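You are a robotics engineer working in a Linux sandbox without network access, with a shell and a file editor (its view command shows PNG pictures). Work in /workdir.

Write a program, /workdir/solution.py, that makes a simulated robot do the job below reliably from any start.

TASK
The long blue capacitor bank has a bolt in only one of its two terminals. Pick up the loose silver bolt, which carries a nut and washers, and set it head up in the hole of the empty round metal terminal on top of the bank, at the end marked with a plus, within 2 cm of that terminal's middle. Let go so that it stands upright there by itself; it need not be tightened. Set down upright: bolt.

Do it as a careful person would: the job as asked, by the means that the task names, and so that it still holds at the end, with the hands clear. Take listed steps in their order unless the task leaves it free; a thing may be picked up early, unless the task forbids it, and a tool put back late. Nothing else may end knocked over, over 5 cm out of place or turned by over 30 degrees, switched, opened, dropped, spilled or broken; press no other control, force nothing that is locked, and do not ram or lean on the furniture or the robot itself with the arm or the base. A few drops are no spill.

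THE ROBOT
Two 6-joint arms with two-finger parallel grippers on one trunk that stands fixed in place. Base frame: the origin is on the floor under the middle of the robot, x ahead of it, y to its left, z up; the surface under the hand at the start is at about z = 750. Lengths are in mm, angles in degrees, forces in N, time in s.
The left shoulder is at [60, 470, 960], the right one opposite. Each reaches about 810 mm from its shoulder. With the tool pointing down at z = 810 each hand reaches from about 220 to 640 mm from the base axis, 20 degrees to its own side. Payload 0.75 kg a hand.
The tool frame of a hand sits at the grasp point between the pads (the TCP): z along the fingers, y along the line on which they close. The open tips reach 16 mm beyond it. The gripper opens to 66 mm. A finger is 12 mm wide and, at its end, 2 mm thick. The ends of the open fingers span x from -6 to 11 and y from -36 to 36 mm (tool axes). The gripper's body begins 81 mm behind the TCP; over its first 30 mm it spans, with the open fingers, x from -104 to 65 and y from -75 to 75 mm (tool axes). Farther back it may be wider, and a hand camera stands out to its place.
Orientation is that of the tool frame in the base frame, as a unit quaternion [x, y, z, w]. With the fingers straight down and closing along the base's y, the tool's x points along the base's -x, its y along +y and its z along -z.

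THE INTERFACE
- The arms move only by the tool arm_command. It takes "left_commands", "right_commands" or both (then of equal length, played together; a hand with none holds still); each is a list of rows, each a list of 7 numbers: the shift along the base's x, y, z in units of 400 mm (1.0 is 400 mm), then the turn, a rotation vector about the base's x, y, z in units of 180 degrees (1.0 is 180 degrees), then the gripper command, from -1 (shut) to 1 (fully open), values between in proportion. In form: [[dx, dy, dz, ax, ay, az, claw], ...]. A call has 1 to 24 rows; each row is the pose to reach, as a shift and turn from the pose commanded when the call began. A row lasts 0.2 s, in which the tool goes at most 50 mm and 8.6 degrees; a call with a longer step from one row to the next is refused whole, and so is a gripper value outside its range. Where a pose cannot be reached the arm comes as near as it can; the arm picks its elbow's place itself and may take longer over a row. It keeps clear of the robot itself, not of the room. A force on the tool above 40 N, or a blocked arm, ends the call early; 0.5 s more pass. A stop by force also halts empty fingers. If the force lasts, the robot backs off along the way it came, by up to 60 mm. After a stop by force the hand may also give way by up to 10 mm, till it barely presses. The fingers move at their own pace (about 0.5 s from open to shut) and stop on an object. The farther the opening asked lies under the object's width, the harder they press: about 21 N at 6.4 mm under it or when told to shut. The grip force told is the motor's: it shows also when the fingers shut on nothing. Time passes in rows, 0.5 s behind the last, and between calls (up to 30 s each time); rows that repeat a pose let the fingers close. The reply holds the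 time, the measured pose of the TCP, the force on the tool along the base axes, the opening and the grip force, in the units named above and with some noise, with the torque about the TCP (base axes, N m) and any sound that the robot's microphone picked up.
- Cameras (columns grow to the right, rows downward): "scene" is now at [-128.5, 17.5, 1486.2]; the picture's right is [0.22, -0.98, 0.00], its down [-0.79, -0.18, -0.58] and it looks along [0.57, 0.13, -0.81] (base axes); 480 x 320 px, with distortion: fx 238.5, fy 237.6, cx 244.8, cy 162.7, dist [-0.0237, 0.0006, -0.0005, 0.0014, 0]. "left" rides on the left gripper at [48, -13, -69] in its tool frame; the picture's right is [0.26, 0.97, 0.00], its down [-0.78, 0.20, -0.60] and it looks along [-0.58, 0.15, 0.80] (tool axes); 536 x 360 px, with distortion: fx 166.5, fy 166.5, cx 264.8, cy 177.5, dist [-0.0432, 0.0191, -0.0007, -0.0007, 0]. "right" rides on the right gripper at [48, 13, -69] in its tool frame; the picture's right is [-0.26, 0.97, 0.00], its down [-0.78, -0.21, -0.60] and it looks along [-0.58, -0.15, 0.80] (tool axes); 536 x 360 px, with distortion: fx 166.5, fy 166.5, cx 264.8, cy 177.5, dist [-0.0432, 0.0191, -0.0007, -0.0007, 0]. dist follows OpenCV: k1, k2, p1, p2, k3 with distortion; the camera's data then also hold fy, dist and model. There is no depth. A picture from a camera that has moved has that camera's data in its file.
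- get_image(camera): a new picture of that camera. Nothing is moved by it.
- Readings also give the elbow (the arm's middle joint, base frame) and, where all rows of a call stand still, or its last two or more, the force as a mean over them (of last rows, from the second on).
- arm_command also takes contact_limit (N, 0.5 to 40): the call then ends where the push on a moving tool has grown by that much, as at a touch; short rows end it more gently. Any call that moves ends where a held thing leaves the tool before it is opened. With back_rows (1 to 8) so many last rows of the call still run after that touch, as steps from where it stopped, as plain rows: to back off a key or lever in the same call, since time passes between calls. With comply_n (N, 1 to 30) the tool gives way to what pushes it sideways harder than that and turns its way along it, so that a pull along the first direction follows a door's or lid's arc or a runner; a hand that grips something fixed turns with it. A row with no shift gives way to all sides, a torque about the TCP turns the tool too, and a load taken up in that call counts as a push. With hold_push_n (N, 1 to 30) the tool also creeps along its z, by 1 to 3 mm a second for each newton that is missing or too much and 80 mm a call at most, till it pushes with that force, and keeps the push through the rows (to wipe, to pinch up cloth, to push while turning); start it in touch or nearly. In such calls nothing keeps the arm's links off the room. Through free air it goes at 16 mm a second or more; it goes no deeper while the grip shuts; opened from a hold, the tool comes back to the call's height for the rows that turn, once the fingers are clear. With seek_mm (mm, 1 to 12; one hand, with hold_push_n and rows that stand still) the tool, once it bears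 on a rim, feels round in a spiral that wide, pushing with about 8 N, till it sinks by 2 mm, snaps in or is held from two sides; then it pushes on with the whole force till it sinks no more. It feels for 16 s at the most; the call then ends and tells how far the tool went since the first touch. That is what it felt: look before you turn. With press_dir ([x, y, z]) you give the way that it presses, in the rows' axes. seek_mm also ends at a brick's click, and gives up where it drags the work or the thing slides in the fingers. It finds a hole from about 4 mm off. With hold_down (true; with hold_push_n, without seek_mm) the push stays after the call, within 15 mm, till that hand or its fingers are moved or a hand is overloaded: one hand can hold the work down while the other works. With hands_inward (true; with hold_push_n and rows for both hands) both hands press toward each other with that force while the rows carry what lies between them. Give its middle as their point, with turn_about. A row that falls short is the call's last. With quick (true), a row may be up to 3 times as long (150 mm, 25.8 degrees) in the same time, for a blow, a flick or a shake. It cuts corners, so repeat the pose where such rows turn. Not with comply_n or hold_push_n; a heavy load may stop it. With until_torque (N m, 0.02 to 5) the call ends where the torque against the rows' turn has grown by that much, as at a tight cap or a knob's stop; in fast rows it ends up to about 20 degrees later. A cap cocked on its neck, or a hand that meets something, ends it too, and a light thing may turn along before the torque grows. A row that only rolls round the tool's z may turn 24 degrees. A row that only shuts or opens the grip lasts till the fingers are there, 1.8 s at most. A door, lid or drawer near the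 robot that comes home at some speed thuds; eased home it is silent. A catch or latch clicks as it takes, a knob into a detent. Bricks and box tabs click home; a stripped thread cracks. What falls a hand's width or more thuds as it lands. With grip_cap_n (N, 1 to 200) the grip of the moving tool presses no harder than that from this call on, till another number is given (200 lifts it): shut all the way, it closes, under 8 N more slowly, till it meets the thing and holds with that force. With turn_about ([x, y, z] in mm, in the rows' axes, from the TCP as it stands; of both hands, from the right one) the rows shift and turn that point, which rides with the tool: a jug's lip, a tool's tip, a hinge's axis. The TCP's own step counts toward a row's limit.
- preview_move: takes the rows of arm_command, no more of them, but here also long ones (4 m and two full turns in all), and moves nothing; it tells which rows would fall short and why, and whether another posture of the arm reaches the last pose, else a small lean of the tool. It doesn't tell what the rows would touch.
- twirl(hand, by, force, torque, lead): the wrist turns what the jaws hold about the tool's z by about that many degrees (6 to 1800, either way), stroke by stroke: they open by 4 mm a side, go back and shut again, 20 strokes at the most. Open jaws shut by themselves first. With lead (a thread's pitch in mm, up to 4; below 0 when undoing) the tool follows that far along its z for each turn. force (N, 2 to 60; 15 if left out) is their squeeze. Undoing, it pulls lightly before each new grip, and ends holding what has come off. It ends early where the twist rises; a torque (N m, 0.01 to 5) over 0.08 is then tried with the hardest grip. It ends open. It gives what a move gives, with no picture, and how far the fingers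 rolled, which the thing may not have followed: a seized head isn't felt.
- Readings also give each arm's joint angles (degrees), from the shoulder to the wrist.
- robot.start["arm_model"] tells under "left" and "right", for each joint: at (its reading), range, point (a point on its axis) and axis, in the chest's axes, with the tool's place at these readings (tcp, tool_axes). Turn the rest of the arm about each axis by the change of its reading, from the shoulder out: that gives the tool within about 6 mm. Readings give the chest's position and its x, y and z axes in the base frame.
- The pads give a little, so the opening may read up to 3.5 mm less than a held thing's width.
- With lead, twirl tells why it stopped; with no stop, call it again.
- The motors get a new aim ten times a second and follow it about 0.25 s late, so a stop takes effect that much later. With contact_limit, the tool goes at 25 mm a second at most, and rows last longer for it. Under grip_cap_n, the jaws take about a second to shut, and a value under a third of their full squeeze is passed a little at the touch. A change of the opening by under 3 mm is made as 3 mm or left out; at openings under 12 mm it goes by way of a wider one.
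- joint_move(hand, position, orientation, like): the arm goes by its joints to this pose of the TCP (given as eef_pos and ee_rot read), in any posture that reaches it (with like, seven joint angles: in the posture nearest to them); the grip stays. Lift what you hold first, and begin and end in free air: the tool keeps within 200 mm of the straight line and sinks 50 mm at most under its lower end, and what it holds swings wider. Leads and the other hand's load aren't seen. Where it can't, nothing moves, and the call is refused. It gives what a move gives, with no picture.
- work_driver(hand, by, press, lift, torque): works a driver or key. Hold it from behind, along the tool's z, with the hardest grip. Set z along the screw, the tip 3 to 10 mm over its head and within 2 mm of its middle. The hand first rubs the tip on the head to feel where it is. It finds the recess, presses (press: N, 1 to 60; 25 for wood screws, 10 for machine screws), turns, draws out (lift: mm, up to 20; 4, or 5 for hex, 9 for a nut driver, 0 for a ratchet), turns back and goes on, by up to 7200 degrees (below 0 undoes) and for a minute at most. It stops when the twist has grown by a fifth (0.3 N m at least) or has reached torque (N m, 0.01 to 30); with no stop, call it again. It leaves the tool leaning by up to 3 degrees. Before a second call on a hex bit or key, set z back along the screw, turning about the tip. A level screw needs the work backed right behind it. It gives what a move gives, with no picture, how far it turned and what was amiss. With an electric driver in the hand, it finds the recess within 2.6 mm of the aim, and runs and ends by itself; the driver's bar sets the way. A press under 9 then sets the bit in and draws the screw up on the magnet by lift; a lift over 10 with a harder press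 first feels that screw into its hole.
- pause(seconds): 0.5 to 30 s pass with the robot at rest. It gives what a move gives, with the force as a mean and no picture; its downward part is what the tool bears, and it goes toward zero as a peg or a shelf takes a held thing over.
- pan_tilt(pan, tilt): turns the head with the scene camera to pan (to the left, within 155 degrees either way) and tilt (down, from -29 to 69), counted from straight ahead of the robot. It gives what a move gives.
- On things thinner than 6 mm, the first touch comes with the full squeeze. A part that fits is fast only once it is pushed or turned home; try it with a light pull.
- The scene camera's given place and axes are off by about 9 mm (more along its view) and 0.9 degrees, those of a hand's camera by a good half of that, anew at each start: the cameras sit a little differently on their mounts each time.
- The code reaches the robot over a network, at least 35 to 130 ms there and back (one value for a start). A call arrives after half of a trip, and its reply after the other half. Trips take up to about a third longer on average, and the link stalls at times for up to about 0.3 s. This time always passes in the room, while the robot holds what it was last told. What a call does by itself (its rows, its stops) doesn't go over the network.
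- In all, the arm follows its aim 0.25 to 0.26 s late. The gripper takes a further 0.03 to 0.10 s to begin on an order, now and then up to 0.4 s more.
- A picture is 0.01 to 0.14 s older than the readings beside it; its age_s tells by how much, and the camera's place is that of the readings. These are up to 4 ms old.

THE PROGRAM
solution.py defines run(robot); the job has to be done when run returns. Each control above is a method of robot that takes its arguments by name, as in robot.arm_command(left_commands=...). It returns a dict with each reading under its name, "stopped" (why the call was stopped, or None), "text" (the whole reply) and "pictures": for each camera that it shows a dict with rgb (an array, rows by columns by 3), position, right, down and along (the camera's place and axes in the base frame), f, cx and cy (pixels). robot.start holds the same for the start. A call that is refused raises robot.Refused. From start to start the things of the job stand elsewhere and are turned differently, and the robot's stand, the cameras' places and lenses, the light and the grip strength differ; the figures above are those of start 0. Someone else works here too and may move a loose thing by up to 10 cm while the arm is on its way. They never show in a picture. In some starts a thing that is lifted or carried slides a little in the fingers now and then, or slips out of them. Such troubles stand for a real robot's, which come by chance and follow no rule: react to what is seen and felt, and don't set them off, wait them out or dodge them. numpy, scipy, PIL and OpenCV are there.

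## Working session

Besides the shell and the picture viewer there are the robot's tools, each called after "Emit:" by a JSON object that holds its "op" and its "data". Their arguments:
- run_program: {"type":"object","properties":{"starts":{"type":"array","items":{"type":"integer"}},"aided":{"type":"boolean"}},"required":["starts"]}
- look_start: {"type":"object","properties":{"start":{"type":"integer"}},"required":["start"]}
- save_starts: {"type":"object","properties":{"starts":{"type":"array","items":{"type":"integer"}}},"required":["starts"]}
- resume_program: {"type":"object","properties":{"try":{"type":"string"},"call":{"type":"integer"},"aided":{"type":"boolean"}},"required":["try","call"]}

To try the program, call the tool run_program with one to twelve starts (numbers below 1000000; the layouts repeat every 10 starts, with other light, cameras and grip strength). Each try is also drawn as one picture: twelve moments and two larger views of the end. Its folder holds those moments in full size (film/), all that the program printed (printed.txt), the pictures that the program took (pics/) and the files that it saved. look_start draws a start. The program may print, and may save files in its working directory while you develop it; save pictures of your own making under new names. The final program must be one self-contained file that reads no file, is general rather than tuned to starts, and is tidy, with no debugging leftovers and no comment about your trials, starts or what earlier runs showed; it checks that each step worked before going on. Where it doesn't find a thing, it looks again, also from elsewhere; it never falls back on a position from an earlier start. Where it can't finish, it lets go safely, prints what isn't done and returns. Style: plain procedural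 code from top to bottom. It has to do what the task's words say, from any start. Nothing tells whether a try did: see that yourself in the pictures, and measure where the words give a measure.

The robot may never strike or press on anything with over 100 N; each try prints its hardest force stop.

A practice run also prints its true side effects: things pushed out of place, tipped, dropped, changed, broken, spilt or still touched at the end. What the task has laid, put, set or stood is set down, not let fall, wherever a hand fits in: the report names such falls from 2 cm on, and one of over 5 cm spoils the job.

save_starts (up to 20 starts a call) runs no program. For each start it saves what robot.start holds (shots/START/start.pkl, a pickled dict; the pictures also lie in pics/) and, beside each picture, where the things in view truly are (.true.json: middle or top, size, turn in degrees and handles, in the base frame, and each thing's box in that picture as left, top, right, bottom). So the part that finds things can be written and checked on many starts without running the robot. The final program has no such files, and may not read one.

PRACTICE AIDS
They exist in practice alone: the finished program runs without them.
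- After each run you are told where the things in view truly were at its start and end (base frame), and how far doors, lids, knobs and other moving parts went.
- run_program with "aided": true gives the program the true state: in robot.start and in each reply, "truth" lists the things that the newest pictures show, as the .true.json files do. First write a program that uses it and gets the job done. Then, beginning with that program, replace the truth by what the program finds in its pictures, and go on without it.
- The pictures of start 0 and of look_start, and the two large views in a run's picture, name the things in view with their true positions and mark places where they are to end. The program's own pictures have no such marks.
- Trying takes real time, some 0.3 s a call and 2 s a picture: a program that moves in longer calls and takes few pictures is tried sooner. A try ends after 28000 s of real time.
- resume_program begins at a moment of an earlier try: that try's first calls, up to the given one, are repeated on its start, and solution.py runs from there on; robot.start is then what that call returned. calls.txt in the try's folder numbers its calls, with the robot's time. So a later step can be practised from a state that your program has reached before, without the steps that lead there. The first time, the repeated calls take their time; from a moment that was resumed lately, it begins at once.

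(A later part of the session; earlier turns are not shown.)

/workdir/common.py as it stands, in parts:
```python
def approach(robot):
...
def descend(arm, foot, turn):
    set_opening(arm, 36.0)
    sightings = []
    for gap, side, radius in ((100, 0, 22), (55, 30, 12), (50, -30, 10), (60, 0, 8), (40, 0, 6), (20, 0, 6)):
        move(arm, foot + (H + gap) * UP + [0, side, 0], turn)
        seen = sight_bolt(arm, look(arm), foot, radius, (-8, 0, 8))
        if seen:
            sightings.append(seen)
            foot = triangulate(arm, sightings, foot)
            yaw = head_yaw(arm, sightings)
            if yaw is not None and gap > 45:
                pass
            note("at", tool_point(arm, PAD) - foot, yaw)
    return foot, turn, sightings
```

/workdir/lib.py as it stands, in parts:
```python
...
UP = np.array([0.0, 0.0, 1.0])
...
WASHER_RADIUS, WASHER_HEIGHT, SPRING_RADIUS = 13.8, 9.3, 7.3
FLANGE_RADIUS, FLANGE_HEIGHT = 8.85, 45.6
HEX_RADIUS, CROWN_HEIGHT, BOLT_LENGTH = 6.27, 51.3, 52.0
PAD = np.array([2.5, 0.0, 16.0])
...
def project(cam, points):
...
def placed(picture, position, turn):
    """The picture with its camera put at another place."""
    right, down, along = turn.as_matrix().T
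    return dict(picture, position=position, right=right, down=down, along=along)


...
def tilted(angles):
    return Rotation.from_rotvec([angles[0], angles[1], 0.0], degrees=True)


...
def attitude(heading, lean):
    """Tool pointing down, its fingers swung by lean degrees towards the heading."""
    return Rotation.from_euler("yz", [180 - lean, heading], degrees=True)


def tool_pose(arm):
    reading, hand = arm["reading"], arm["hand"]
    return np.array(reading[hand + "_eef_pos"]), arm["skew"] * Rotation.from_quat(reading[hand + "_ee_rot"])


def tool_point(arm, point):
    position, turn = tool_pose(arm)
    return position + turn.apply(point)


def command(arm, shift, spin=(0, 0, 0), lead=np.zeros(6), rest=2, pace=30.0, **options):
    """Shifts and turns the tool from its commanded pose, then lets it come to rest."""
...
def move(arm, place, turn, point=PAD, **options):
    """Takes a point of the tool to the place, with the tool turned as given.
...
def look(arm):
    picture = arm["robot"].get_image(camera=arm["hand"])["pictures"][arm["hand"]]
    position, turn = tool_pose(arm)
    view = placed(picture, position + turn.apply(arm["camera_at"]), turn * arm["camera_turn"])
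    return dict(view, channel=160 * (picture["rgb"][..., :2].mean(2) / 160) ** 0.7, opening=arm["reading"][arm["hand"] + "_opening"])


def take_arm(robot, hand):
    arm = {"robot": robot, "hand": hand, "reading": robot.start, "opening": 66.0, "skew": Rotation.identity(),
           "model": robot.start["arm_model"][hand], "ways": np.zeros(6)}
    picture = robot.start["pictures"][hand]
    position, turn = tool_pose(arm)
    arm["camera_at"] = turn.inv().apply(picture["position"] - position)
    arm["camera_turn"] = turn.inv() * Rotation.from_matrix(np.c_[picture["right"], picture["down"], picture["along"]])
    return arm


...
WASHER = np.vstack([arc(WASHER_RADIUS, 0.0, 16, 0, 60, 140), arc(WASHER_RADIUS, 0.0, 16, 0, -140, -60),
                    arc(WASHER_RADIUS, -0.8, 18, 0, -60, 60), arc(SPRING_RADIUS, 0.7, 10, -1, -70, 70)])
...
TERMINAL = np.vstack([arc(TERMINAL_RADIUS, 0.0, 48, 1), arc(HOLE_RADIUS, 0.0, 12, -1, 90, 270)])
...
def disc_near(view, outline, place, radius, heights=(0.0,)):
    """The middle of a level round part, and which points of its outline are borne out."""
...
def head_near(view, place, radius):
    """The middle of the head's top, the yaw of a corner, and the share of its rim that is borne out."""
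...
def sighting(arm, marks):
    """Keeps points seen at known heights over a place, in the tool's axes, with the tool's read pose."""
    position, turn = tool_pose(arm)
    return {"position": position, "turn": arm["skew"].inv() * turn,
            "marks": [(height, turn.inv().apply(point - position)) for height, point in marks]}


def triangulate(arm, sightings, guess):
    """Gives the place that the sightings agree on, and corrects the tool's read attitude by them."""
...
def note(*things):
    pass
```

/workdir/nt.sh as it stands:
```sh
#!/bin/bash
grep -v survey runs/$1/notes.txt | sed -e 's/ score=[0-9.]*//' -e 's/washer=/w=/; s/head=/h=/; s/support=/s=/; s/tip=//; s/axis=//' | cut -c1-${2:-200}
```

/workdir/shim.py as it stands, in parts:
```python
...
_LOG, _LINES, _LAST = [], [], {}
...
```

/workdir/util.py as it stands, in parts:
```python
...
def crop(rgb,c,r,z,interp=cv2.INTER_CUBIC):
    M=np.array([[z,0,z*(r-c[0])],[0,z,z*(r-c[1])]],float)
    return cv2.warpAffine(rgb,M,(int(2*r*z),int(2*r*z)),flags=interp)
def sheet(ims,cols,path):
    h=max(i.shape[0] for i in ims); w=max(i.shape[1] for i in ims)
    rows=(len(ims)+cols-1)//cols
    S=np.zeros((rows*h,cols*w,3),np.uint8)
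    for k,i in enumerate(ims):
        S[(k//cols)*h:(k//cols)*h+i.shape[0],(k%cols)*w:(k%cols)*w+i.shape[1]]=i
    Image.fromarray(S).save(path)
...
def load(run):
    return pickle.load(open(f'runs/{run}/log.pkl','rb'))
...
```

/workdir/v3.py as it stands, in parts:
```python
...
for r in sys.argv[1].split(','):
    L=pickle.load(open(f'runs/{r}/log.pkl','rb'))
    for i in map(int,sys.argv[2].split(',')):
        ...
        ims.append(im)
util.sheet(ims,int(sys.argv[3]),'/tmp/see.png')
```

```bash
cd /workdir && for r in $(ls runs | tail -2); do echo == $r; ./nt.sh $r 110| grep -A1 -E "GAUGE|lift|STOP|heard" | grep -v -e "TEXT stop" -e '^--' | sed 's/.*truth//' | paste - - ; done
```

```text
== 024_start11
#24 v8 GAUGE 17.0 4.2 [-0.437 1.3 38.7] flange [0.487 -1.3 9.5]	 [[302.0 -19.0 776.0] 1 [750.0 802.0]] [[-0.010 0.010 1.0] -0.200]
#29 v10 GAUGE 17.0 3.9 [-0.522 0.894 36.8] flange [-0.145 -0.898 7.7]	 [[302.0 -19.0 776.0] 1 [750.0 802.0]] [[0.000 0.010 1.0] -0.200]
#35 v12 GAUGE 15.1 2.2 [0.143 0.923 34.3] flange [-0.123 -0.766 5.1]	 [[302.0 -19.0 776.0] 1 [750.0 802.0]] [[0.000 0.020 1.0] -0.200]
#40 v14 GAUGE 14.3 3.8 [0.755 0.950 32.2] flange [-0.099 -0.692 3.0]	 [[302.0 -20.0 776.0] 1 [750.0 802.0]] [[0.000 0.020 1.0] -0.200]
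#45 v16 GAUGE 13.8 4.1 [1.1 0.821 29.9] flange [-0.385 -0.525 0.653]	 [[302.0 -20.0 776.0] 1 [750.0 802.0]] [[0.000 0.020 1.0] -0.200]
#50 v18 GAUGE 13.2 4.3 [2.3 1.4 27.2] flange [0.132 -0.846 -2.3]	 [[303.0 -21.0 776.0] 0 [750.0 802.0]] [[0.000 0.000 1.0] -0.200]
#55 v20 GAUGE 12.4 2.6 [2.4 -0.524 25.6] flange [-0.456 1.0 -3.8]	 [[304.0 -22.0 776.0] 1 [750.0 802.0]] [[0.010 -0.010 1.0] -0.200]
#60 v22 GAUGE 12.7 2.7 [2.0 -0.291 24.0] flange [-1.2 0.672 -5.2]	 [[304.0 -22.0 776.0] 1 [750.0 802.0]] [[0.010 -0.020 1.0] -0.200]
#65 v24 GAUGE 12.2 2.8 [3.0 -0.072 21.2] flange [-0.979 0.644 -8.2]	 [[304.0 -22.0 776.0] 1 [750.0 802.0]] [[0.010 -0.020 1.0] -0.200]
#70 v26 GAUGE 12.7 3.2 [3.0 0.766 18.9] flange [-1.4 -0.113 -10.5]	 [[304.0 -21.0 776.0] 0 [750.0 802.0]] [[0.000 0.000 1.0] -0.200]
== 024_start15
#24 v8 GAUGE 17.2 3.1 [1.8 0.821 39.2] flange [2.7 -0.531 9.5]	 [[340.0 -26.0 776.0] 0 [750.0 802.0]] [[0.000 0.000 1.0] -0.200]
#29 v10 GAUGE 16.4 1.2 [1.9 0.522 37.8] flange [2.3 -0.201 8.1]	 [[340.0 -28.0 776.0] 5 [750.0 803.0]] [[-0.010 0.090 1.0] -0.200]
#36 v12 GAUGE 14.8 2.3 [0.270 0.695 34.2] flange [-0.034 -0.545 5.0]	 [[340.0 -30.0 776.0] 1 [750.0 802.0]] [[-0.010 0.020 1.0] -0.200]
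#41 v14 GAUGE 14.4 3.5 [0.768 0.737 32.5] flange [-0.034 -0.505 3.2]	 [[341.0 -30.0 776.0] 1 [750.0 802.0]] [[-0.010 0.010 1.0] -0.200]
#47 v16 GAUGE 13.3 4.6 [1.0 -0.099 28.2] flange [-0.970 0.404 -0.952]	 [[341.0 -31.0 776.0] 0 [750.0 802.0]] [[0.000 0.000 1.0] -0.200]
#52 v18 GAUGE 12.5 2.0 [3.1 0.623 26.3] flange [0.554 0.035 -3.3]	 [[341.0 -31.0 776.0] 0 [750.0 802.0]] [[0.010 0.000 1.0] -0.200]
#59 v20 GAUGE 10.5 2.9 [3.2 0.497 20.4] flange [-0.760 0.305 -9.1]	 [[357.0 -26.0 773.0] 37 [746.0 800.0]] [[0.610 0.030 0.800] 0.000]
```

```bash
cd /workdir && cat > exp6.py <<'E'


def run(robot):
    arm = take_arm2(robot)
    seat = robot.start["left_eef_pos"][2] < 0
    if SEAT:
        for _ in range(3):
            command(arm, -2.5 * UP)
            note("lift seat", arm["reading"]["left_opening"], tool_point(arm, PAD), arm["reading"]["left_force"])
        arm["ways"] = arm["ways"] * 1.5
    here = tool_point(arm, PAD)
    for h in (6, 14, 30, 60, 120):
        ok = move(arm, here + h * UP, tool_pose(arm)[1], pace=6 if h < 50 else 30)
        note("lift", tool_point(arm, PAD) - here, arm["reading"]["left_opening"])
        if not ok: break
    look(arm)

def take_arm2(robot):
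    import pickle
    model = pickle.load(open("/workdir/shots/12/start.pkl", "rb"))["arm_model"]["left"] if "arm_model" not in robot.start else robot.start["arm_model"]["left"]
    return {"robot": robot, "hand": "left", "reading": robot.start, "opening": 0.0, "skew": Rotation.identity(), "ways": np.array([0, 1., 0, 0, 0, 0]), "model": model,
           "camera_at": np.array([43.7, -15.4, -66.4]), "camera_turn": Rotation.identity()}
E
python - <<'E'
import pickle,json
m=pickle.load(open("/workdir/shots/12/start.pkl","rb"))["arm_model"]["left"]
import numpy as np
m={k:np.asarray(v).tolist() for k,v in m.items()}
s=open('/workdir/exp6.py').read().replace('pickle.load(open("/workdir/shots/12/start.pkl", "rb"))["arm_model"]["left"]','MODEL').replace('"model": model','"model": {k: np.array(v) for k, v in model.items()}')
open('/workdir/exp6.py','w').write(s+"\nMODEL="+repr(m)+"\nSEAT=False\n")
E
cat lib.py exp6.py shim.py > solution.py; python -c "import solution"
```

```text
(no output)
```

Emit:
{"op": "resume_program", "data": {"try": "023_start12", "call": 24, "aided": true}}

```text
start 12: the program ran to its end; ended at 39 s after 5 calls; force stops 0; side effects: none; picture: runs/025_start12/film.png
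truly, at the start (base frame, mm): plus terminal bolt middle [302.0, 42.0, 776.0], turned -154.0 degrees; supercapacitor bank middle [385.0, 49.0, 821.0], turned -82.0 degrees; minus terminal bolt middle [409.0, -117.0, 919.0], turned -82.0 degrees; minus terminal nut middle [409.0, -117.0, 900.0], turned to 90.0 degrees (shut 0.0, open 12470.0); minus terminal washer middle [409.0, -117.0, 894.0], slid to -0.0 (shut 0.0, open 43.0); plus terminal nut middle [302.0, 42.0, 765.0], turned to 90.0 degrees (shut 0.0, open 7862.0); plus terminal washer middle [302.0, 42.0, 758.0], slid to -0.2 (shut 0.0, open 27.0); pliers handle middle [317.0, -197.0, 756.0], turned to 5.0 degrees (shut 0.0, open 34.0); pliers middle [338.0, -199.0, 756.0], turned 81.0 degrees; adapter minus wire middle [480.0, 66.0, 752.0]; hand fan middle [296.0, 428.0, 831.0], turned 51.0 degrees; black meter lead middle [516.0, 22.0, 762.0]; red meter lead middle [518.0, 43.0, 764.0]; adapter plus wire middle [464.0, 140.0, 754.0]; red banana plug middle [554.0, -49.0, 783.0], turned -97.0 degrees; black banana plug middle [551.0, -68.0, 783.0], turned -97.0 degrees
truly, at the end (base frame, mm): plus terminal bolt middle [299.0, 44.0, 776.0], turned -150.0 degrees; supercapacitor bank middle [385.0, 49.0, 821.0], turned -82.0 degrees; plus terminal nut middle [299.0, 44.0, 765.0], turned to 90.0 degrees (shut 0.0, open 7862.0); plus spring washer middle [299.0, 44.0, 761.0], slid to 0.3 (shut 0.0, open 28.0); plus terminal washer middle [299.0, 44.0, 758.0], slid to -0.2 (shut 0.0, open 27.0); minus terminal washer middle [409.0, -117.0, 894.0], slid to -0.0 (shut 0.0, open 43.0); minus terminal nut middle [409.0, -117.0, 900.0], turned to 90.0 degrees (shut 0.0, open 12470.0); minus terminal bolt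 middle [409.0, -117.0, 919.0], turned -82.0 degrees; adapter minus wire middle [480.0, 66.0, 752.0]; adapter plus wire middle [464.0, 140.0, 754.0]; black meter lead middle [516.0, 22.0, 762.0]; red meter lead middle [518.0, 43.0, 764.0]; red clip lead middle [501.0, 140.0, 758.0]; pliers handle middle [317.0, -197.0, 756.0], turned to 5.0 degrees (shut 0.0, open 34.0); pliers middle [338.0, -199.0, 756.0], turned 81.0 degrees; red alligator clip middle [473.0, 225.0, 756.0], turned -15.0 degrees
truly, parts that move: minus terminal nut turns from 0 (shut) to 12470 (open) degrees: 90 at the start, 90 to 90 on the way, 90 at the end; minus terminal washer slides from 0 (shut) to 43 (open) mm: -0 at the start, -0 to -0 on the way, -0 at the end; plus terminal nut turns from 0 (shut) to 7862 (open) degrees: 90 at the start, 90 to 90 on the way, 90 at the end; plus terminal washer slides from 0 (shut) to 27 (open) mm: -0.2 at the start, -0.2 to -0.2 on the way, -0.2 at the end; pliers handle turns from 0 (shut) to 34 (open) degrees: 5 at the start, 5 to 5 on the way, 5 at the end; black alligator clip lever turns from 0 (shut) to 38 (open) degrees: -0 at the start, -0 to -0 on the way, -0 at the end; fan button slides from 0 (shut) to 2 (open) mm: -0 at the start, -0 to -0 on the way, -0 at the end; red alligator clip lever turns from 0 (shut) to 38 (open) degrees: -0 at the start, -0 to -0 on the way, -0 at the end
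```

```bash
cd /workdir && sed -i 's/^SEAT=False/SEAT=True/' exp6.py; cat lib.py exp6.py shim.py > solution.py
```

```text
(no output)
```

Emit:
{"op": "resume_program", "data": {"try": "022_start12", "call": 24, "aided": true}}

```text
start 12: the program ran to its end; ended at 45 s after 9 calls; force stops 0; side effects: plus bolt is still touched; picture: runs/026_start12/film.png
truly, at the start (base frame, mm): plus terminal bolt middle [302.0, 42.0, 776.0], turned -154.0 degrees; supercapacitor bank middle [385.0, 49.0, 821.0], turned -82.0 degrees; minus terminal bolt middle [409.0, -117.0, 919.0], turned -82.0 degrees; minus terminal nut middle [409.0, -117.0, 900.0], turned to 90.0 degrees (shut 0.0, open 12470.0); minus terminal washer middle [409.0, -117.0, 894.0], slid to -0.0 (shut 0.0, open 43.0); plus terminal nut middle [302.0, 42.0, 765.0], turned to 90.0 degrees (shut 0.0, open 7862.0); plus terminal washer middle [302.0, 42.0, 758.0], slid to -0.2 (shut 0.0, open 27.0); pliers handle middle [317.0, -197.0, 756.0], turned to 5.0 degrees (shut 0.0, open 34.0); pliers middle [338.0, -199.0, 756.0], turned 81.0 degrees; adapter minus wire middle [480.0, 66.0, 752.0]; hand fan middle [296.0, 428.0, 831.0], turned 51.0 degrees; black meter lead middle [516.0, 22.0, 762.0]; red meter lead middle [518.0, 43.0, 764.0]; adapter plus wire middle [464.0, 140.0, 754.0]; red banana plug middle [554.0, -49.0, 783.0], turned -97.0 degrees; black banana plug middle [551.0, -68.0, 783.0], turned -97.0 degrees
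truly, at the end (base frame, mm): plus terminal bolt middle [303.0, 36.0, 895.0], turned -155.0 degrees; supercapacitor bank middle [385.0, 49.0, 821.0], turned -82.0 degrees; plus terminal nut middle [303.0, 36.0, 884.0], turned to 90.0 degrees (shut 0.0, open 7862.0); plus spring washer middle [302.0, 36.0, 879.0], slid to 0.3 (shut 0.0, open 28.0); plus terminal washer middle [302.0, 36.0, 877.0], slid to -0.2 (shut 0.0, open 27.0); minus terminal bolt middle [409.0, -117.0, 919.0], turned -82.0 degrees; minus terminal nut middle [409.0, -117.0, 900.0], turned to 90.0 degrees (shut 0.0, open 12470.0); minus terminal washer middle [409.0, -117.0, 894.0], slid to -0.0 (shut 0.0, open 43.0); adapter minus wire middle [480.0, 66.0, 752.0]; adapter plus wire middle [464.0, 140.0, 754.0]; red meter lead middle [518.0, 43.0, 764.0]; black meter lead middle [516.0, 22.0, 762.0]; red clip lead middle [501.0, 140.0, 758.0]; pliers handle middle [317.0, -197.0, 756.0], turned to 5.0 degrees (shut 0.0, open 34.0); pliers middle [338.0, -199.0, 756.0], turned 81.0 degrees; tied hank of adapter cord middle [514.0, 175.0, 758.0], turned -90.0 degrees
truly, parts that move: minus terminal nut turns from 0 (shut) to 12470 (open) degrees: 90 at the start, 90 to 90 on the way, 90 at the end; minus terminal washer slides from 0 (shut) to 43 (open) mm: -0 at the start, -0 to -0 on the way, -0 at the end; plus terminal nut turns from 0 (shut) to 7862 (open) degrees: 90 at the start, 90 to 90 on the way, 90 at the end; plus terminal washer slides from 0 (shut) to 27 (open) mm: -0.2 at the start, -0.2 to -0.2 on the way, -0.2 at the end; pliers handle turns from 0 (shut) to 34 (open) degrees: 5 at the start, 5 to 5 on the way, 5 at the end; black alligator clip lever turns from 0 (shut) to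 38 (open) degrees: -0 at the start, -0 to -0 on the way, -0 at the end; fan button slides from 0 (shut) to 2 (open) mm: -0 at the start, -0 to -0 on the way, -0 at the end; red alligator clip lever turns from 0 (shut) to 38 (open) degrees: -0 at the start, -0 to -0 on the way, -0 at the end
```

```bash
cd /workdir && for r in $(ls runs | tail -2); do echo == $r; ./nt.sh $r 130; done
```

```text
== 025_start12
#1 v-1 lift [-1.2 2.2 0.483] 12.6
#2 v-1 lift [0.423 -0.120 10.6] 12.6
#3 v-1 lift [0.823 -0.819 30.4] 12.6
#4 v-1 STOPPED stopped in row 3 (left hand): the held thing left the tool; the commanded pose is now the measured one
#4 v-1 TEXT stopped in row 3 (left hand): the held thing left the tool; the commanded pose is now the measured one
#4 v-1 lift [0.748 -2.3 60.9] 0.000
#5 v-1    truth [[299.0 44.0 776.0] 0 [750.0 802.0]] [[0.000 0.000 1.0] -0.200]
== 026_start12
#1 v-1 lift seat 12.6 [303.8 35.4 801.2] [-1.4 1.1 8.3]
#2 v-1 lift seat 12.6 [303.9 35.0 801.1] [-2.6 4.8 8.3]
#3 v-1 lift seat 12.6 [304.5 33.2 800.9] [-1.9 3.1 10.7]
#4 v-1 lift [-0.455 2.9 -0.015] 12.6
#5 v-1 lift [-0.985 2.8 7.8] 12.6
#6 v-1 lift [0.908 -1.7 29.2] 12.6
#7 v-1 lift [-0.285 -1.1 59.2] 12.6
#8 v-1 lift [1.8 -2.6 120.9] 12.6
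#9 v-1    truth [[303.0 36.0 895.0] 1 [869.0 921.0]] [[0.020 0.000 1.0] -0.200]
```

```bash
cd /workdir && grep -n "landed" runs/023_start12/notes.txt runs/017_start10/notes.txt runs/022_start15/notes.txt | head; python - <<'E'
s=open('/workdir/exp6.py').read()
i=s.index('def run'); j=s.index('def take_arm2')
s=s[:i]+'''def run(robot):
    arm = take_arm2(robot)
    arm["opening"] = 30.0
    here = tool_point(arm, PAD)
    move(arm, here + [1.0, 0, -17], tool_pose(arm)[1])
    note("down", tool_point(arm, PAD) - here)
    arm["opening"] = 0.0
    command(arm, np.zeros(3), rest=7, grip_cap_n=6.0)
    note("GAUGE", arm["reading"]["left_opening"], arm["reading"]["left_gripper_force"])
    look(arm)
    here = tool_point(arm, PAD)
    turn = tool_pose(arm)[1]
    for h in ([0,0,6], [0,0,14], [0,0,30], [0,0,45], [0,0,60], [0,0,120], [0,0,200], [40,80,200], [60,180,200], [60,180,170], [60,150,170], [60,210,170]):
        ok = move(arm, here + h, turn, pace=6 if h[2] < 50 else 30)
        position, now = tool_pose(arm)
        look(arm)
        b = _LAST["truth"].get("plus terminal bolt")
        note("lift", tool_point(arm, PAD) - here, arm["reading"]["left_opening"], b and now.inv().apply(b["centre"] - position))
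        if not ok: break

'''+s[j:]
open('/workdir/exp6.py','w').write(s)
E
cat lib.py exp6.py shim.py > solution.py; python -c "import solution"
```

```text
runs/023_start12/notes.txt:29:#23 v8 landed [0.818 -0.879 51.9]
runs/023_start12/notes.txt:65:#47 v15 landed [-0.157 1.8 48.5]
runs/023_start12/notes.txt:97:#69 v22 landed [-1.1 1.1 49.3]
runs/017_start10/notes.txt:29:#22 v8 landed [-0.260 1.0 51.4]
runs/022_start15/notes.txt:29:#23 v8 landed [0.568 -0.553 50.5]
```

Emit:
{"op": "resume_program", "data": {"try": "023_start12", "call": 23, "aided": true}}

```text
start 12: the program ran to its end; ended at 54 s after 27 calls; force stops 0; side effects: plus bolt is still touched; picture: runs/027_start12/film.png
truly, at the start (base frame, mm): plus terminal bolt middle [302.0, 42.0, 776.0], turned -154.0 degrees; supercapacitor bank middle [385.0, 49.0, 821.0], turned -82.0 degrees; minus terminal bolt middle [409.0, -117.0, 919.0], turned -82.0 degrees; minus terminal nut middle [409.0, -117.0, 900.0], turned to 90.0 degrees (shut 0.0, open 12470.0); minus terminal washer middle [409.0, -117.0, 894.0], slid to -0.0 (shut 0.0, open 43.0); plus terminal nut middle [302.0, 42.0, 765.0], turned to 90.0 degrees (shut 0.0, open 7862.0); plus terminal washer middle [302.0, 42.0, 758.0], slid to -0.2 (shut 0.0, open 27.0); pliers handle middle [317.0, -197.0, 756.0], turned to 5.0 degrees (shut 0.0, open 34.0); pliers middle [338.0, -199.0, 756.0], turned 81.0 degrees; adapter minus wire middle [480.0, 66.0, 752.0]; hand fan middle [296.0, 428.0, 831.0], turned 51.0 degrees; black meter lead middle [516.0, 22.0, 762.0]; red meter lead middle [518.0, 43.0, 764.0]; adapter plus wire middle [464.0, 140.0, 754.0]; red banana plug middle [554.0, -49.0, 783.0], turned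 -97.0 degrees; black banana plug middle [551.0, -68.0, 783.0], turned -97.0 degrees
truly, at the end (base frame, mm): plus terminal bolt middle [362.0, 247.0, 948.0], turned -155.0 degrees; supercapacitor bank middle [385.0, 49.0, 821.0], turned -82.0 degrees; plus terminal nut middle [364.0, 247.0, 937.0], turned to 90.0 degrees (shut 0.0, open 7862.0); plus spring washer middle [364.0, 246.0, 933.0], slid to 0.3 (shut 0.0, open 28.0); plus terminal washer middle [364.0, 246.0, 931.0], slid to -0.2 (shut 0.0, open 27.0); taped splice middle [424.0, 272.0, 755.0], turned -90.0 degrees; adapter plus wire middle [402.0, 322.0, 759.0]; red tape marker middle [405.0, 368.0, 776.0], turned -91.0 degrees; adapter plus wire middle [455.0, 223.0, 755.0]; hand fan middle [296.0, 428.0, 831.0], turned 51.0 degrees; red alligator clip middle [473.0, 225.0, 756.0], turned -15.0 degrees; adapter plus wire middle [419.0, 392.0, 779.0]; power adapter middle [536.0, 322.0, 791.0], turned -115.0 degrees; adapter plus wire middle [464.0, 140.0, 754.0]; adapter cord middle [538.0, 238.0, 771.0]; red-flagged bare wire end middle [441.0, 422.0, 779.0], turned -90.0 degrees
truly, parts that move: minus terminal nut turns from 0 (shut) to 12470 (open) degrees: 90 at the start, 90 to 90 on the way, 90 at the end; minus terminal washer slides from 0 (shut) to 43 (open) mm: -0 at the start, -0 to -0 on the way, -0 at the end; plus terminal nut turns from 0 (shut) to 7862 (open) degrees: 90 at the start, 90 to 90 on the way, 90 at the end; plus terminal washer slides from 0 (shut) to 27 (open) mm: -0.2 at the start, -0.2 to -0.2 on the way, -0.2 at the end; pliers handle turns from 0 (shut) to 34 (open) degrees: 5 at the start, 5 to 5 on the way, 5 at the end; black alligator clip lever turns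 from 0 (shut) to 38 (open) degrees: -0 at the start, -0 to -0 on the way, -0 at the end; fan button slides from 0 (shut) to 2 (open) mm: -0 at the start, -0 to -0 on the way, -0 at the end; red alligator clip lever turns from 0 (shut) to 38 (open) degrees: -0 at the start, -0 to -0 on the way, -0 at the end
```

Emit:
{"op": "resume_program", "data": {"try": "017_start10", "call": 22, "aided": true}}

```text
start 10: the program ran to its end; ended at 54 s after 27 calls; force stops 0; side effects: plus bolt is still touched; picture: runs/028_start10/film.png
truly, at the start (base frame, mm): supercapacitor bank middle [335.0, 49.0, 821.0], turned -82.0 degrees; fan rotor middle [246.0, 428.0, 858.0], turned to -0.0 degrees (shut 0.0, open 360.0); hand fan middle [246.0, 428.0, 831.0], turned 51.0 degrees; load resistor middle [380.0, -430.0, 757.0], turned -78.0 degrees; test lamp middle [500.0, -450.0, 771.0], turned -98.0 degrees; glass fuse middle [470.0, -535.0, 753.0], turned -65.0 degrees; adapter plus wire middle [369.0, 392.0, 779.0]; red tape marker middle [355.0, 369.0, 776.0], turned -91.0 degrees; spanner middle [270.0, -500.0, 754.0], turned -82.0 degrees; ceramic fuse middle [510.0, -547.0, 753.0], turned -105.0 degrees; marker pen middle [370.0, -640.0, 759.0], turned 7.0 degrees; power adapter middle [486.0, 322.0, 791.0], turned -115.0 degrees; power strip middle [427.0, 374.0, 766.0], turned -115.0 degrees; adapter plus wire middle [352.0, 322.0, 759.0]; fan stand middle [246.0, 428.0, 763.0], turned 51.0 degrees; nine-volt battery middle [620.0, -415.0, 774.0], turned -80.0 degrees
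truly, at the end (base frame, mm): plus terminal bolt middle [317.0, 321.0, 947.0], turned -126.0 degrees; supercapacitor bank middle [335.0, 49.0, 821.0], turned -82.0 degrees; plus terminal nut middle [319.0, 322.0, 937.0], turned to 90.0 degrees (shut 0.0, open 7862.0); plus spring washer middle [320.0, 322.0, 932.0], slid to 0.3 (shut 0.0, open 28.0); plus terminal washer middle [320.0, 322.0, 930.0], slid to -0.2 (shut 0.0, open 27.0); fan rotor middle [246.0, 428.0, 858.0], turned to -0.0 degrees (shut 0.0, open 360.0); hand fan middle [246.0, 428.0, 831.0], turned 51.0 degrees; red tape marker middle [355.0, 369.0, 776.0], turned -91.0 degrees; fan button middle [260.0, 417.0, 792.0], slid to -0.0 (shut 0.0, open 2.0); adapter plus wire middle [369.0, 392.0, 779.0]; adapter plus wire middle [352.0, 322.0, 759.0]; red-flagged bare wire end middle [391.0, 422.0, 779.0], turned -90.0 degrees; taped splice middle [374.0, 273.0, 755.0], turned -90.0 degrees; power strip middle [427.0, 374.0, 766.0], turned -115.0 degrees; power adapter middle [486.0, 322.0, 791.0], turned -115.0 degrees; fan stand middle [246.0, 428.0, 763.0], turned 51.0 degrees
truly, parts that move: fan rotor turns from 0 (shut) to 360 (open) degrees: -0 at the start, -0 to -0 on the way, -0 at the end; black alligator clip lever turns from 0 (shut) to 38 (open) degrees: -0 at the start, -0 to -0 on the way, -0 at the end; pliers handle turns from 0 (shut) to 34 (open) degrees: 5 at the start, 5 to 5 on the way, 5 at the end; red alligator clip lever turns from 0 (shut) to 38 (open) degrees: -0 at the start, -0 to -0 on the way, -0 at the end; plus terminal nut turns from 0 (shut) to 7862 (open) degrees: 90 at the start, 90 to 90 on the way, 90 at the end; plus spring washer slides from 0 (shut) to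 28 (open) mm: 0.3 at the start, 0.3 to 0.3 on the way, 0.3 at the end; plus terminal washer slides from 0 (shut) to 27 (open) mm: -0.2 at the start, -0.2 to -0.2 on the way, -0.2 at the end; minus terminal washer slides from 0 (shut) to 43 (open) mm: -0 at the start, -0 to -0 on the way, -0 at the end
```

```bash
cd /workdir && for r in $(ls runs | tail -2); do echo == $r; ./nt.sh $r 130 | sed -e 's/^#[0-9]* v[-0-9]* *//; s/truth.*\]\] \[\[/ax [[/' | paste - -; done
```

```text
== 027_start12
down [1.4 1.2 -17.4]	GAUGE 14.9 6.0
ax [[0.040 0.060 1.0] -0.200]	ax [[0.030 0.070 1.0] -0.200]
lift [-1.5 3.7 -0.020] 14.9 [10.1 5.1 23.9]	ax [[0.030 0.090 1.0] -0.200]
lift [-0.390 -1.9 12.2] 14.9 [10.0 4.8 23.0]	ax [[0.020 0.090 1.0] -0.200]
lift [0.576 -0.262 28.7] 14.9 [9.8 4.2 23.5]	ax [[-0.110 0.040 0.990] -0.200]
lift [0.423 -0.871 45.1] 15.5 [8.6 5.6 25.4]	ax [[-0.110 0.040 0.990] -0.200]
lift [0.625 -0.538 59.6] 15.5 [10.1 5.8 25.5]	ax [[-0.100 0.030 0.990] -0.200]
lift [1.6 -2.2 118.8] 15.5 [10.4 4.1 25.5]	ax [[-0.100 0.030 0.990] -0.200]
lift [2.5 -4.4 202.3] 15.5 [10.7 2.1 25.9]	ax [[-0.100 0.060 0.990] -0.200]
lift [39.9 76.8 205.1] 15.5 [10.9 1.9 25.6]	ax [[-0.110 0.070 0.990] -0.200]
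lift [57.4 182.9 205.4] 15.5 [9.5 0.098 25.2]	ax [[-0.120 0.060 0.990] -0.200]
lift [60.1 179.4 171.8] 15.5 [10.0 1.6 25.5]	ax [[-0.100 0.040 0.990] -0.200]
lift [61.6 150.2 166.9] 15.5 [10.1 1.5 24.6]	ax [[-0.110 0.060 0.990] -0.200]
lift [59.9 208.6 173.4] 15.5 [10.0 0.114 25.1]	
== 028_start10
down [0.406 2.6 -18.2]	GAUGE 14.7 6.0
ax [[0.000 0.060 1.0] -0.200]	ax [[0.010 0.050 1.0] -0.200]
lift [-1.9 3.5 1.1] 14.7 [10.8 -10.4 17.1]	ax [[-0.170 -0.010 0.990] -0.200]
lift [3.2 -3.6 15.1] 15.4 [8.6 -8.4 20.1]	ax [[-0.160 -0.020 0.990] -0.200]
lift [-2.0 -0.635 28.1] 15.4 [8.4 -8.4 20.0]	ax [[-0.160 -0.010 0.990] -0.200]
lift [1.3 -2.0 48.5] 15.4 [7.9 -8.0 20.7]	ax [[-0.160 -0.020 0.990] -0.200]
lift [-0.701 0.364 58.5] 15.4 [7.9 -8.4 20.6]	ax [[-0.160 -0.020 0.990] -0.200]
lift [2.5 -1.7 120.3] 15.4 [7.0 -7.3 20.7]	ax [[-0.160 -0.020 0.990] -0.200]
lift [1.1 -1.1 199.3] 15.4 [5.4 -5.8 20.2]	ax [[-0.180 -0.010 0.980] -0.200]
lift [39.9 79.1 204.0] 15.4 [5.8 -5.1 22.0]	ax [[-0.180 -0.020 0.980] -0.200]
lift [59.7 176.9 203.5] 15.4 [3.8 -4.9 23.1]	ax [[-0.170 -0.030 0.980] -0.200]
lift [59.7 181.8 169.1] 15.4 [4.6 -4.9 22.4]	ax [[-0.170 -0.040 0.980] -0.200]
lift [59.8 151.1 167.7] 15.4 [4.9 -5.3 22.9]	ax [[-0.180 -0.030 0.980] -0.200]
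lift [60.7 208.6 174.3] 15.4 [3.8 -4.7 22.9]	
```

```bash
cd /workdir && cat > v4.py <<'E'
import pickle,numpy as np,cv2,util,sys
ims=[]
for a in sys.argv[1].split(','):
    r,idx=a.split(':')
    L=pickle.load(open(f'runs/{r}/log.pkl','rb'))
    for i in map(int,idx.split('+')):
        v=L[i][0]
        im=util.gam(util.crop(v['rgb'],(275,135),int(sys.argv[3]) if len(sys.argv)>3 else 55,float(sys.argv[4]) if len(sys.argv)>4 else 4),0.6)
        cv2.putText(im,f'{r}:{i}',(3,14),0,0.5,(255,255,0),1)
        ims.append(im)
util.sheet(ims,int(sys.argv[2]),'/tmp/see.png')
E
python v4.py 027_start12:0+5+9+11,028_start10:0+5+8+10 4 55 4
```

```text
(no output)
```

View /tmp/see.png

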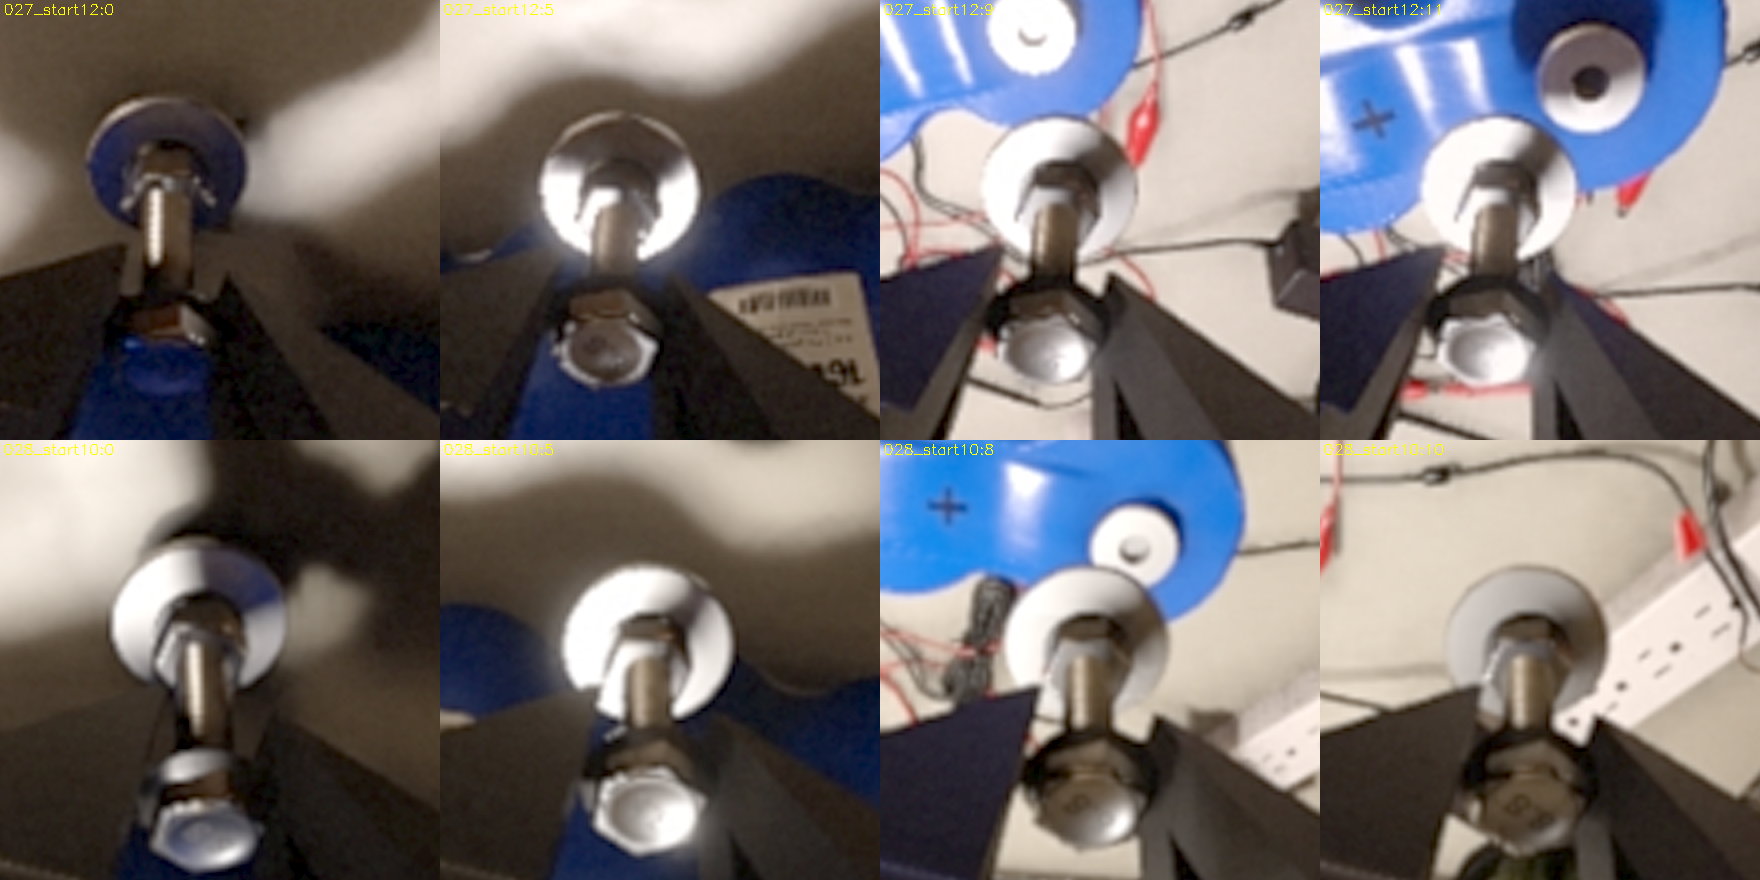

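```bash
cd /workdir && cat > v5.py <<'E'
import pickle,numpy as np,cv2,util,sys,json,glob
ims=[]
for r,i,c in (('027_start12',11,(287,99)),('027_start12',9,(258,88)),('028_start10',8,(283.5,107)),('027_start12',10,None)):
    L=pickle.load(open(f'runs/{r}/log.pkl','rb'))
    if c is None: continue
    ims.append(util.crop(L[i][0]['rgb'],c,20,11))
for r,i in (('010_start1',15),('010_start1',16),('010_start1',17)):
    L=pickle.load(open(f'runs/{r}/log.pkl','rb'))
    c=util.project(L[i][0],[362.6,207.5,892.4])[0]
    ims.append(util.crop(L[i][0]['rgb'],c,20,11))
util.sheet(ims,3,'/tmp/see.png')
t=json.load(open(glob.glob('shots/0/pics/*scene*.true.json')[0]))
t=t if isinstance(t,list) else t.get('things',t)
for e in t:
    if 'bank' in str(e.get('name')) or 'bolt' in str(e.get('name')): print(e)
E
python v5.py
```

```text
{'name': 'plus terminal bolt', 'centre': [248.0, 105.0, 776.0], 'size': [18.0, 18.0, 52.0], 'yaw': -128.0, 'tilt': 0, 'foot_top_z': [750.0, 802.0], 'box': [241, 193, 247, 199]}
{'name': 'supercapacitor bank', 'centre': [335.0, 49.0, 821.0], 'size': [374.0, 62.0, 143.0], 'yaw': -82.0, 'tilt': 0, 'foot_top_z': [750.0, 893.0], 'box': [208, 151, 326, 193]}
{'name': 'minus terminal bolt', 'centre': [359.0, -117.0, 919.0], 'size': [18.0, 18.0, 68.0], 'yaw': -82.0, 'tilt': 0, 'foot_top_z': [885.0, 953.0], 'box': [320, 148, 328, 161]}
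```

View /tmp/see.png

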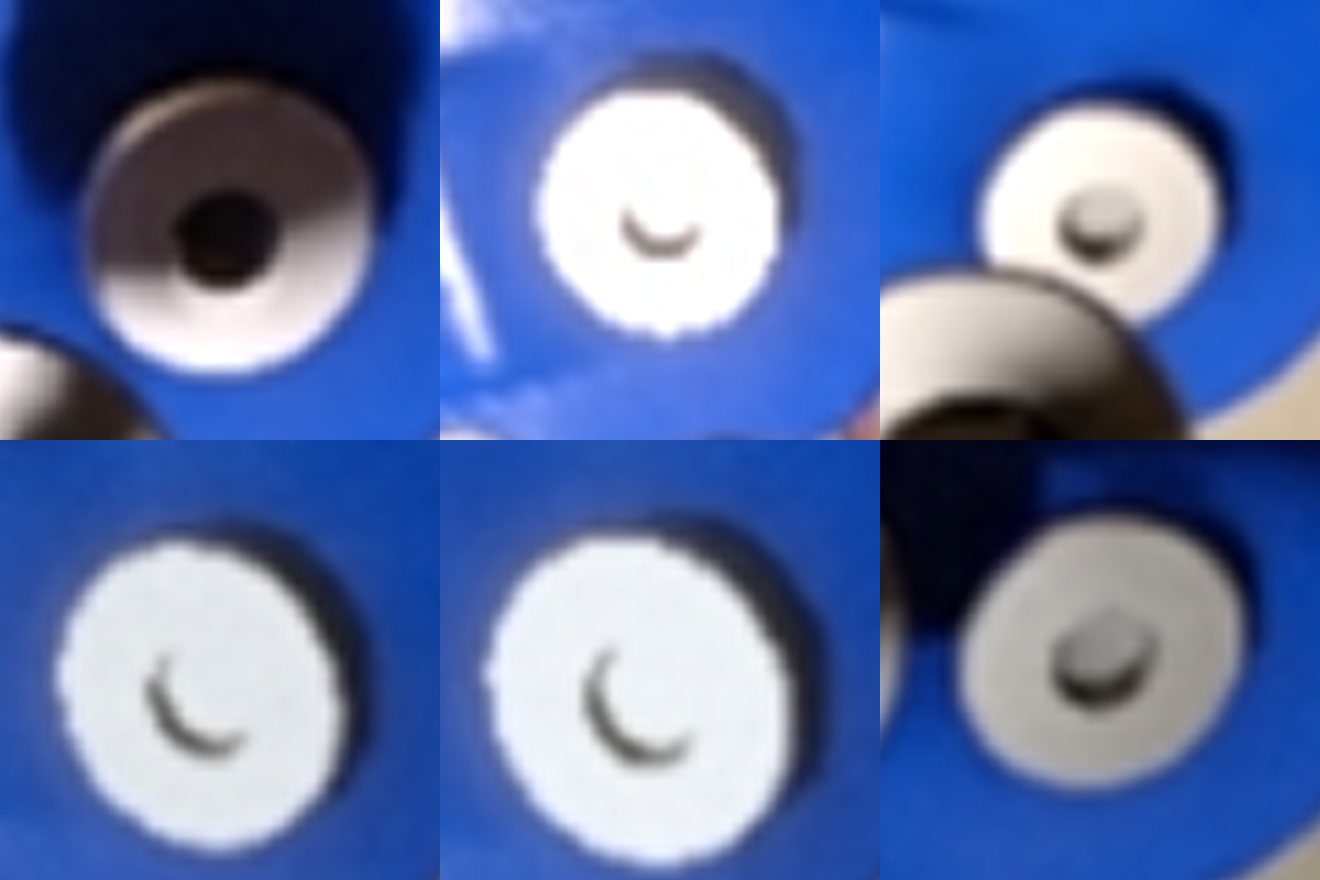

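```bash
cd /workdir && cat > held.py <<'E'


def held_bolt(arm, view, grip):
    """Where the flange's middle and the bolt's axis are in the tool's axes."""
    level = Rotation.align_vectors([UP], [grip["axis"]])[0]
    view = placed(view, level.apply(arm["camera_at"] - grip["flange"]), level * arm["camera_turn"])
    washer, borne = disc_near(view, WASHER, (WASHER_HEIGHT - FLANGE_HEIGHT) * UP, 12)
    head, _, support = head_near(view, (CROWN_HEIGHT - FLANGE_HEIGHT) * UP, 4)
    marks = [(WASHER_HEIGHT, washer, 0.0015)] + [(CROWN_HEIGHT, head, 0.004)] * int(support > 0.6)
    depth = np.interp(view["opening"], [12.4, 13.8, 14.4, 15.0, 15.5], [-3.8, 0.6, 3.1, 5.0, 5.8])

    def misses(values):
        flange = grip["flange"] + level.inv().apply(values[:3])
        parts = [(flange - [grip["flange"][0], 0, depth]) / [1.5, 0.3, 0.6]]
        for height, point, spread in marks:
            ray = point - view["position"]
            reach = np.linalg.norm(ray)
            miss = values[:3] + tilted(values[3:]).apply((height - FLANGE_HEIGHT) * UP) - point
            along = miss @ ray / reach
            parts += [(miss - along * ray / reach) / (spread * reach), [along / (0.03 * reach)]]
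        return np.concatenate(parts)

    fit = least_squares(misses, np.zeros(5), loss="soft_l1")
    values = fit.x
    flange, axis = grip["flange"] + level.inv().apply(values[:3]), (level.inv() * tilted(values[3:])).apply(UP)
    note("held", flange, flange - FLANGE_HEIGHT * axis, "up", tool_pose(arm)[1].apply(axis)[:2], borne.mean(), support, "res", np.abs(fit.fun).max(), "open", view["opening"])
    if borne.mean() < 0.4:
        return grip
    return {"flange": flange, "axis": axis, "foot": flange - FLANGE_HEIGHT * axis}


def sight_terminal(arm, view, place, radius, heights=(0.0,)):
    middle, borne = disc_near(dict(view, channel=view["rgb"][..., 0]), TERMINAL, place, radius, heights)
    note("terminal", middle, borne[:48].mean(), borne[48:].mean())
    return sighting(arm, [(0.0, middle)]) if borne[:48].mean() > 0.55 else None


def upright(arm, grip, heading):
    """The tool's attitude that holds the bolt upright."""
    level = Rotation.align_vectors([UP], [attitude(heading, 0).apply(grip["axis"])])[0]
    return level * attitude(heading, 0)
E
cat > exp10.py <<'E'


H = 33.5
def run(robot):
    arm, bank, foot, turn, sightings = approach(robot)
    arm["opening"] = 30.0
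    aim = np.array([0.0, 0.0, 4.0])
    for gap in (17, 0):
        move(arm, foot + (FLANGE_HEIGHT + gap) * UP, turn, aim)
    note("landed", tool_point(arm, aim) - foot - FLANGE_HEIGHT * UP)
    arm["opening"] = 0.0
    command(arm, np.zeros(3), rest=7, grip_cap_n=6.0)
    position, now = tool_pose(arm)
    grip = {"flange": now.inv().apply(foot + FLANGE_HEIGHT * UP - position), "axis": now.inv().apply(UP)}
    note("GAUGE", arm["reading"]["left_opening"], arm["reading"]["left_gripper_force"], grip)
    grip = held_bolt(arm, look(arm), grip)
    if not move(arm, foot + 40 * UP, turn, grip["foot"], pace=10): return
    grip = held_bolt(arm, look(arm), grip)
    if not move(arm, foot + 225 * UP, turn, grip["foot"]): return
    grip = held_bolt(arm, look(arm), grip)
    goal = bank + [-25, 161, 72]
    sightings = []
    for offset, radius in (([0, 0, 80], 28), ([0, 32, 35], 10), ([0, -32, 35], 8), ([0, 0, 65], 6), ([0, 0, 45], 6), ([0, 0, 25], 6)):
        turn = upright(arm, grip, 0)
        if not move(arm, goal + offset, turn, grip["foot"]): return
        view = look(arm)
        grip = held_bolt(arm, view, grip)
        seen = sight_terminal(arm, view, goal, radius, (-8, 0, 8))
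        if seen:
            sightings.append(seen)
            goal = triangulate(arm, sightings, goal)
        note("at", tool_point(arm, grip["foot"]) - goal)
    checkpoint(arm, grip=grip, goal=goal, sightings=sightings)
    move(arm, goal + 4 * UP, turn, grip["foot"])
    note("at", tool_point(arm, grip["foot"]) - goal)
    for _ in range(4):
        rel = tool_point(arm, grip["foot"]) - goal
        if np.hypot(*rel[:2]) < 0.8 or rel[2] < 1: break
        command(arm, np.r_[-rel[:2] * 0.8, 0])
        note("at", tool_point(arm, grip["foot"]) - goal)
    grip = held_bolt(arm, look(arm), grip)
    checkpoint(arm, grip=grip, goal=goal, sightings=sightings)
    if arm["reading"]["left_opening"] < 5: return
    command(arm, np.zeros(3), rest=3, hold_push_n=4.0, seek_mm=3.0, press_dir=[0, 0, -1], grip_cap_n=15.0)
    note("seek", tool_point(arm, grip["foot"]) - goal, arm["reading"]["left_force"], arm["reading"]["left_opening"])
    grip = held_bolt(arm, look(arm), grip)
    note("at", tool_point(arm, grip["foot"]) - goal)
E
cat >> shim.py <<'E'
def checkpoint(arm, **things):
    n = _LAST.get("n", 0)
    note("CHECKPOINT", n)
    _pk.dump(({k: v for k, v in arm.items() if k != "robot"}, things), open(f"state{n}.pkl", "wb"))
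def restore(robot, blob):
    import base64
    arm, things = _pk.loads(base64.b64decode(blob))
    arm["robot"] = robot
    return arm, things
E
cat > mk.sh <<'E'
#!/bin/bash
# mk.sh exp.py [run call]
cd /workdir
cat lib.py held.py common.py $1 > solution.py
if [ -n "$2" ]; then echo; echo "STATE = '$(base64 -w0 runs/$2/state$3.pkl)'"; fi >> solution.py
cat shim.py >> solution.py
python -c "import solution"
E
chmod +x mk.sh; sed -i 's/(60, 0, 8), (40, 0, 6), (20, 0, 6))/(75, 0, 8), (55, 0, 6), (35, 0, 6))/; s/((100, 0, 22), (55, 30, 12), (50, -30, 10)/((115, 0, 22), (70, 30, 12), (65, -30, 10)/' common.py; ./mk.sh exp10.py
```

```text
(no output)
```

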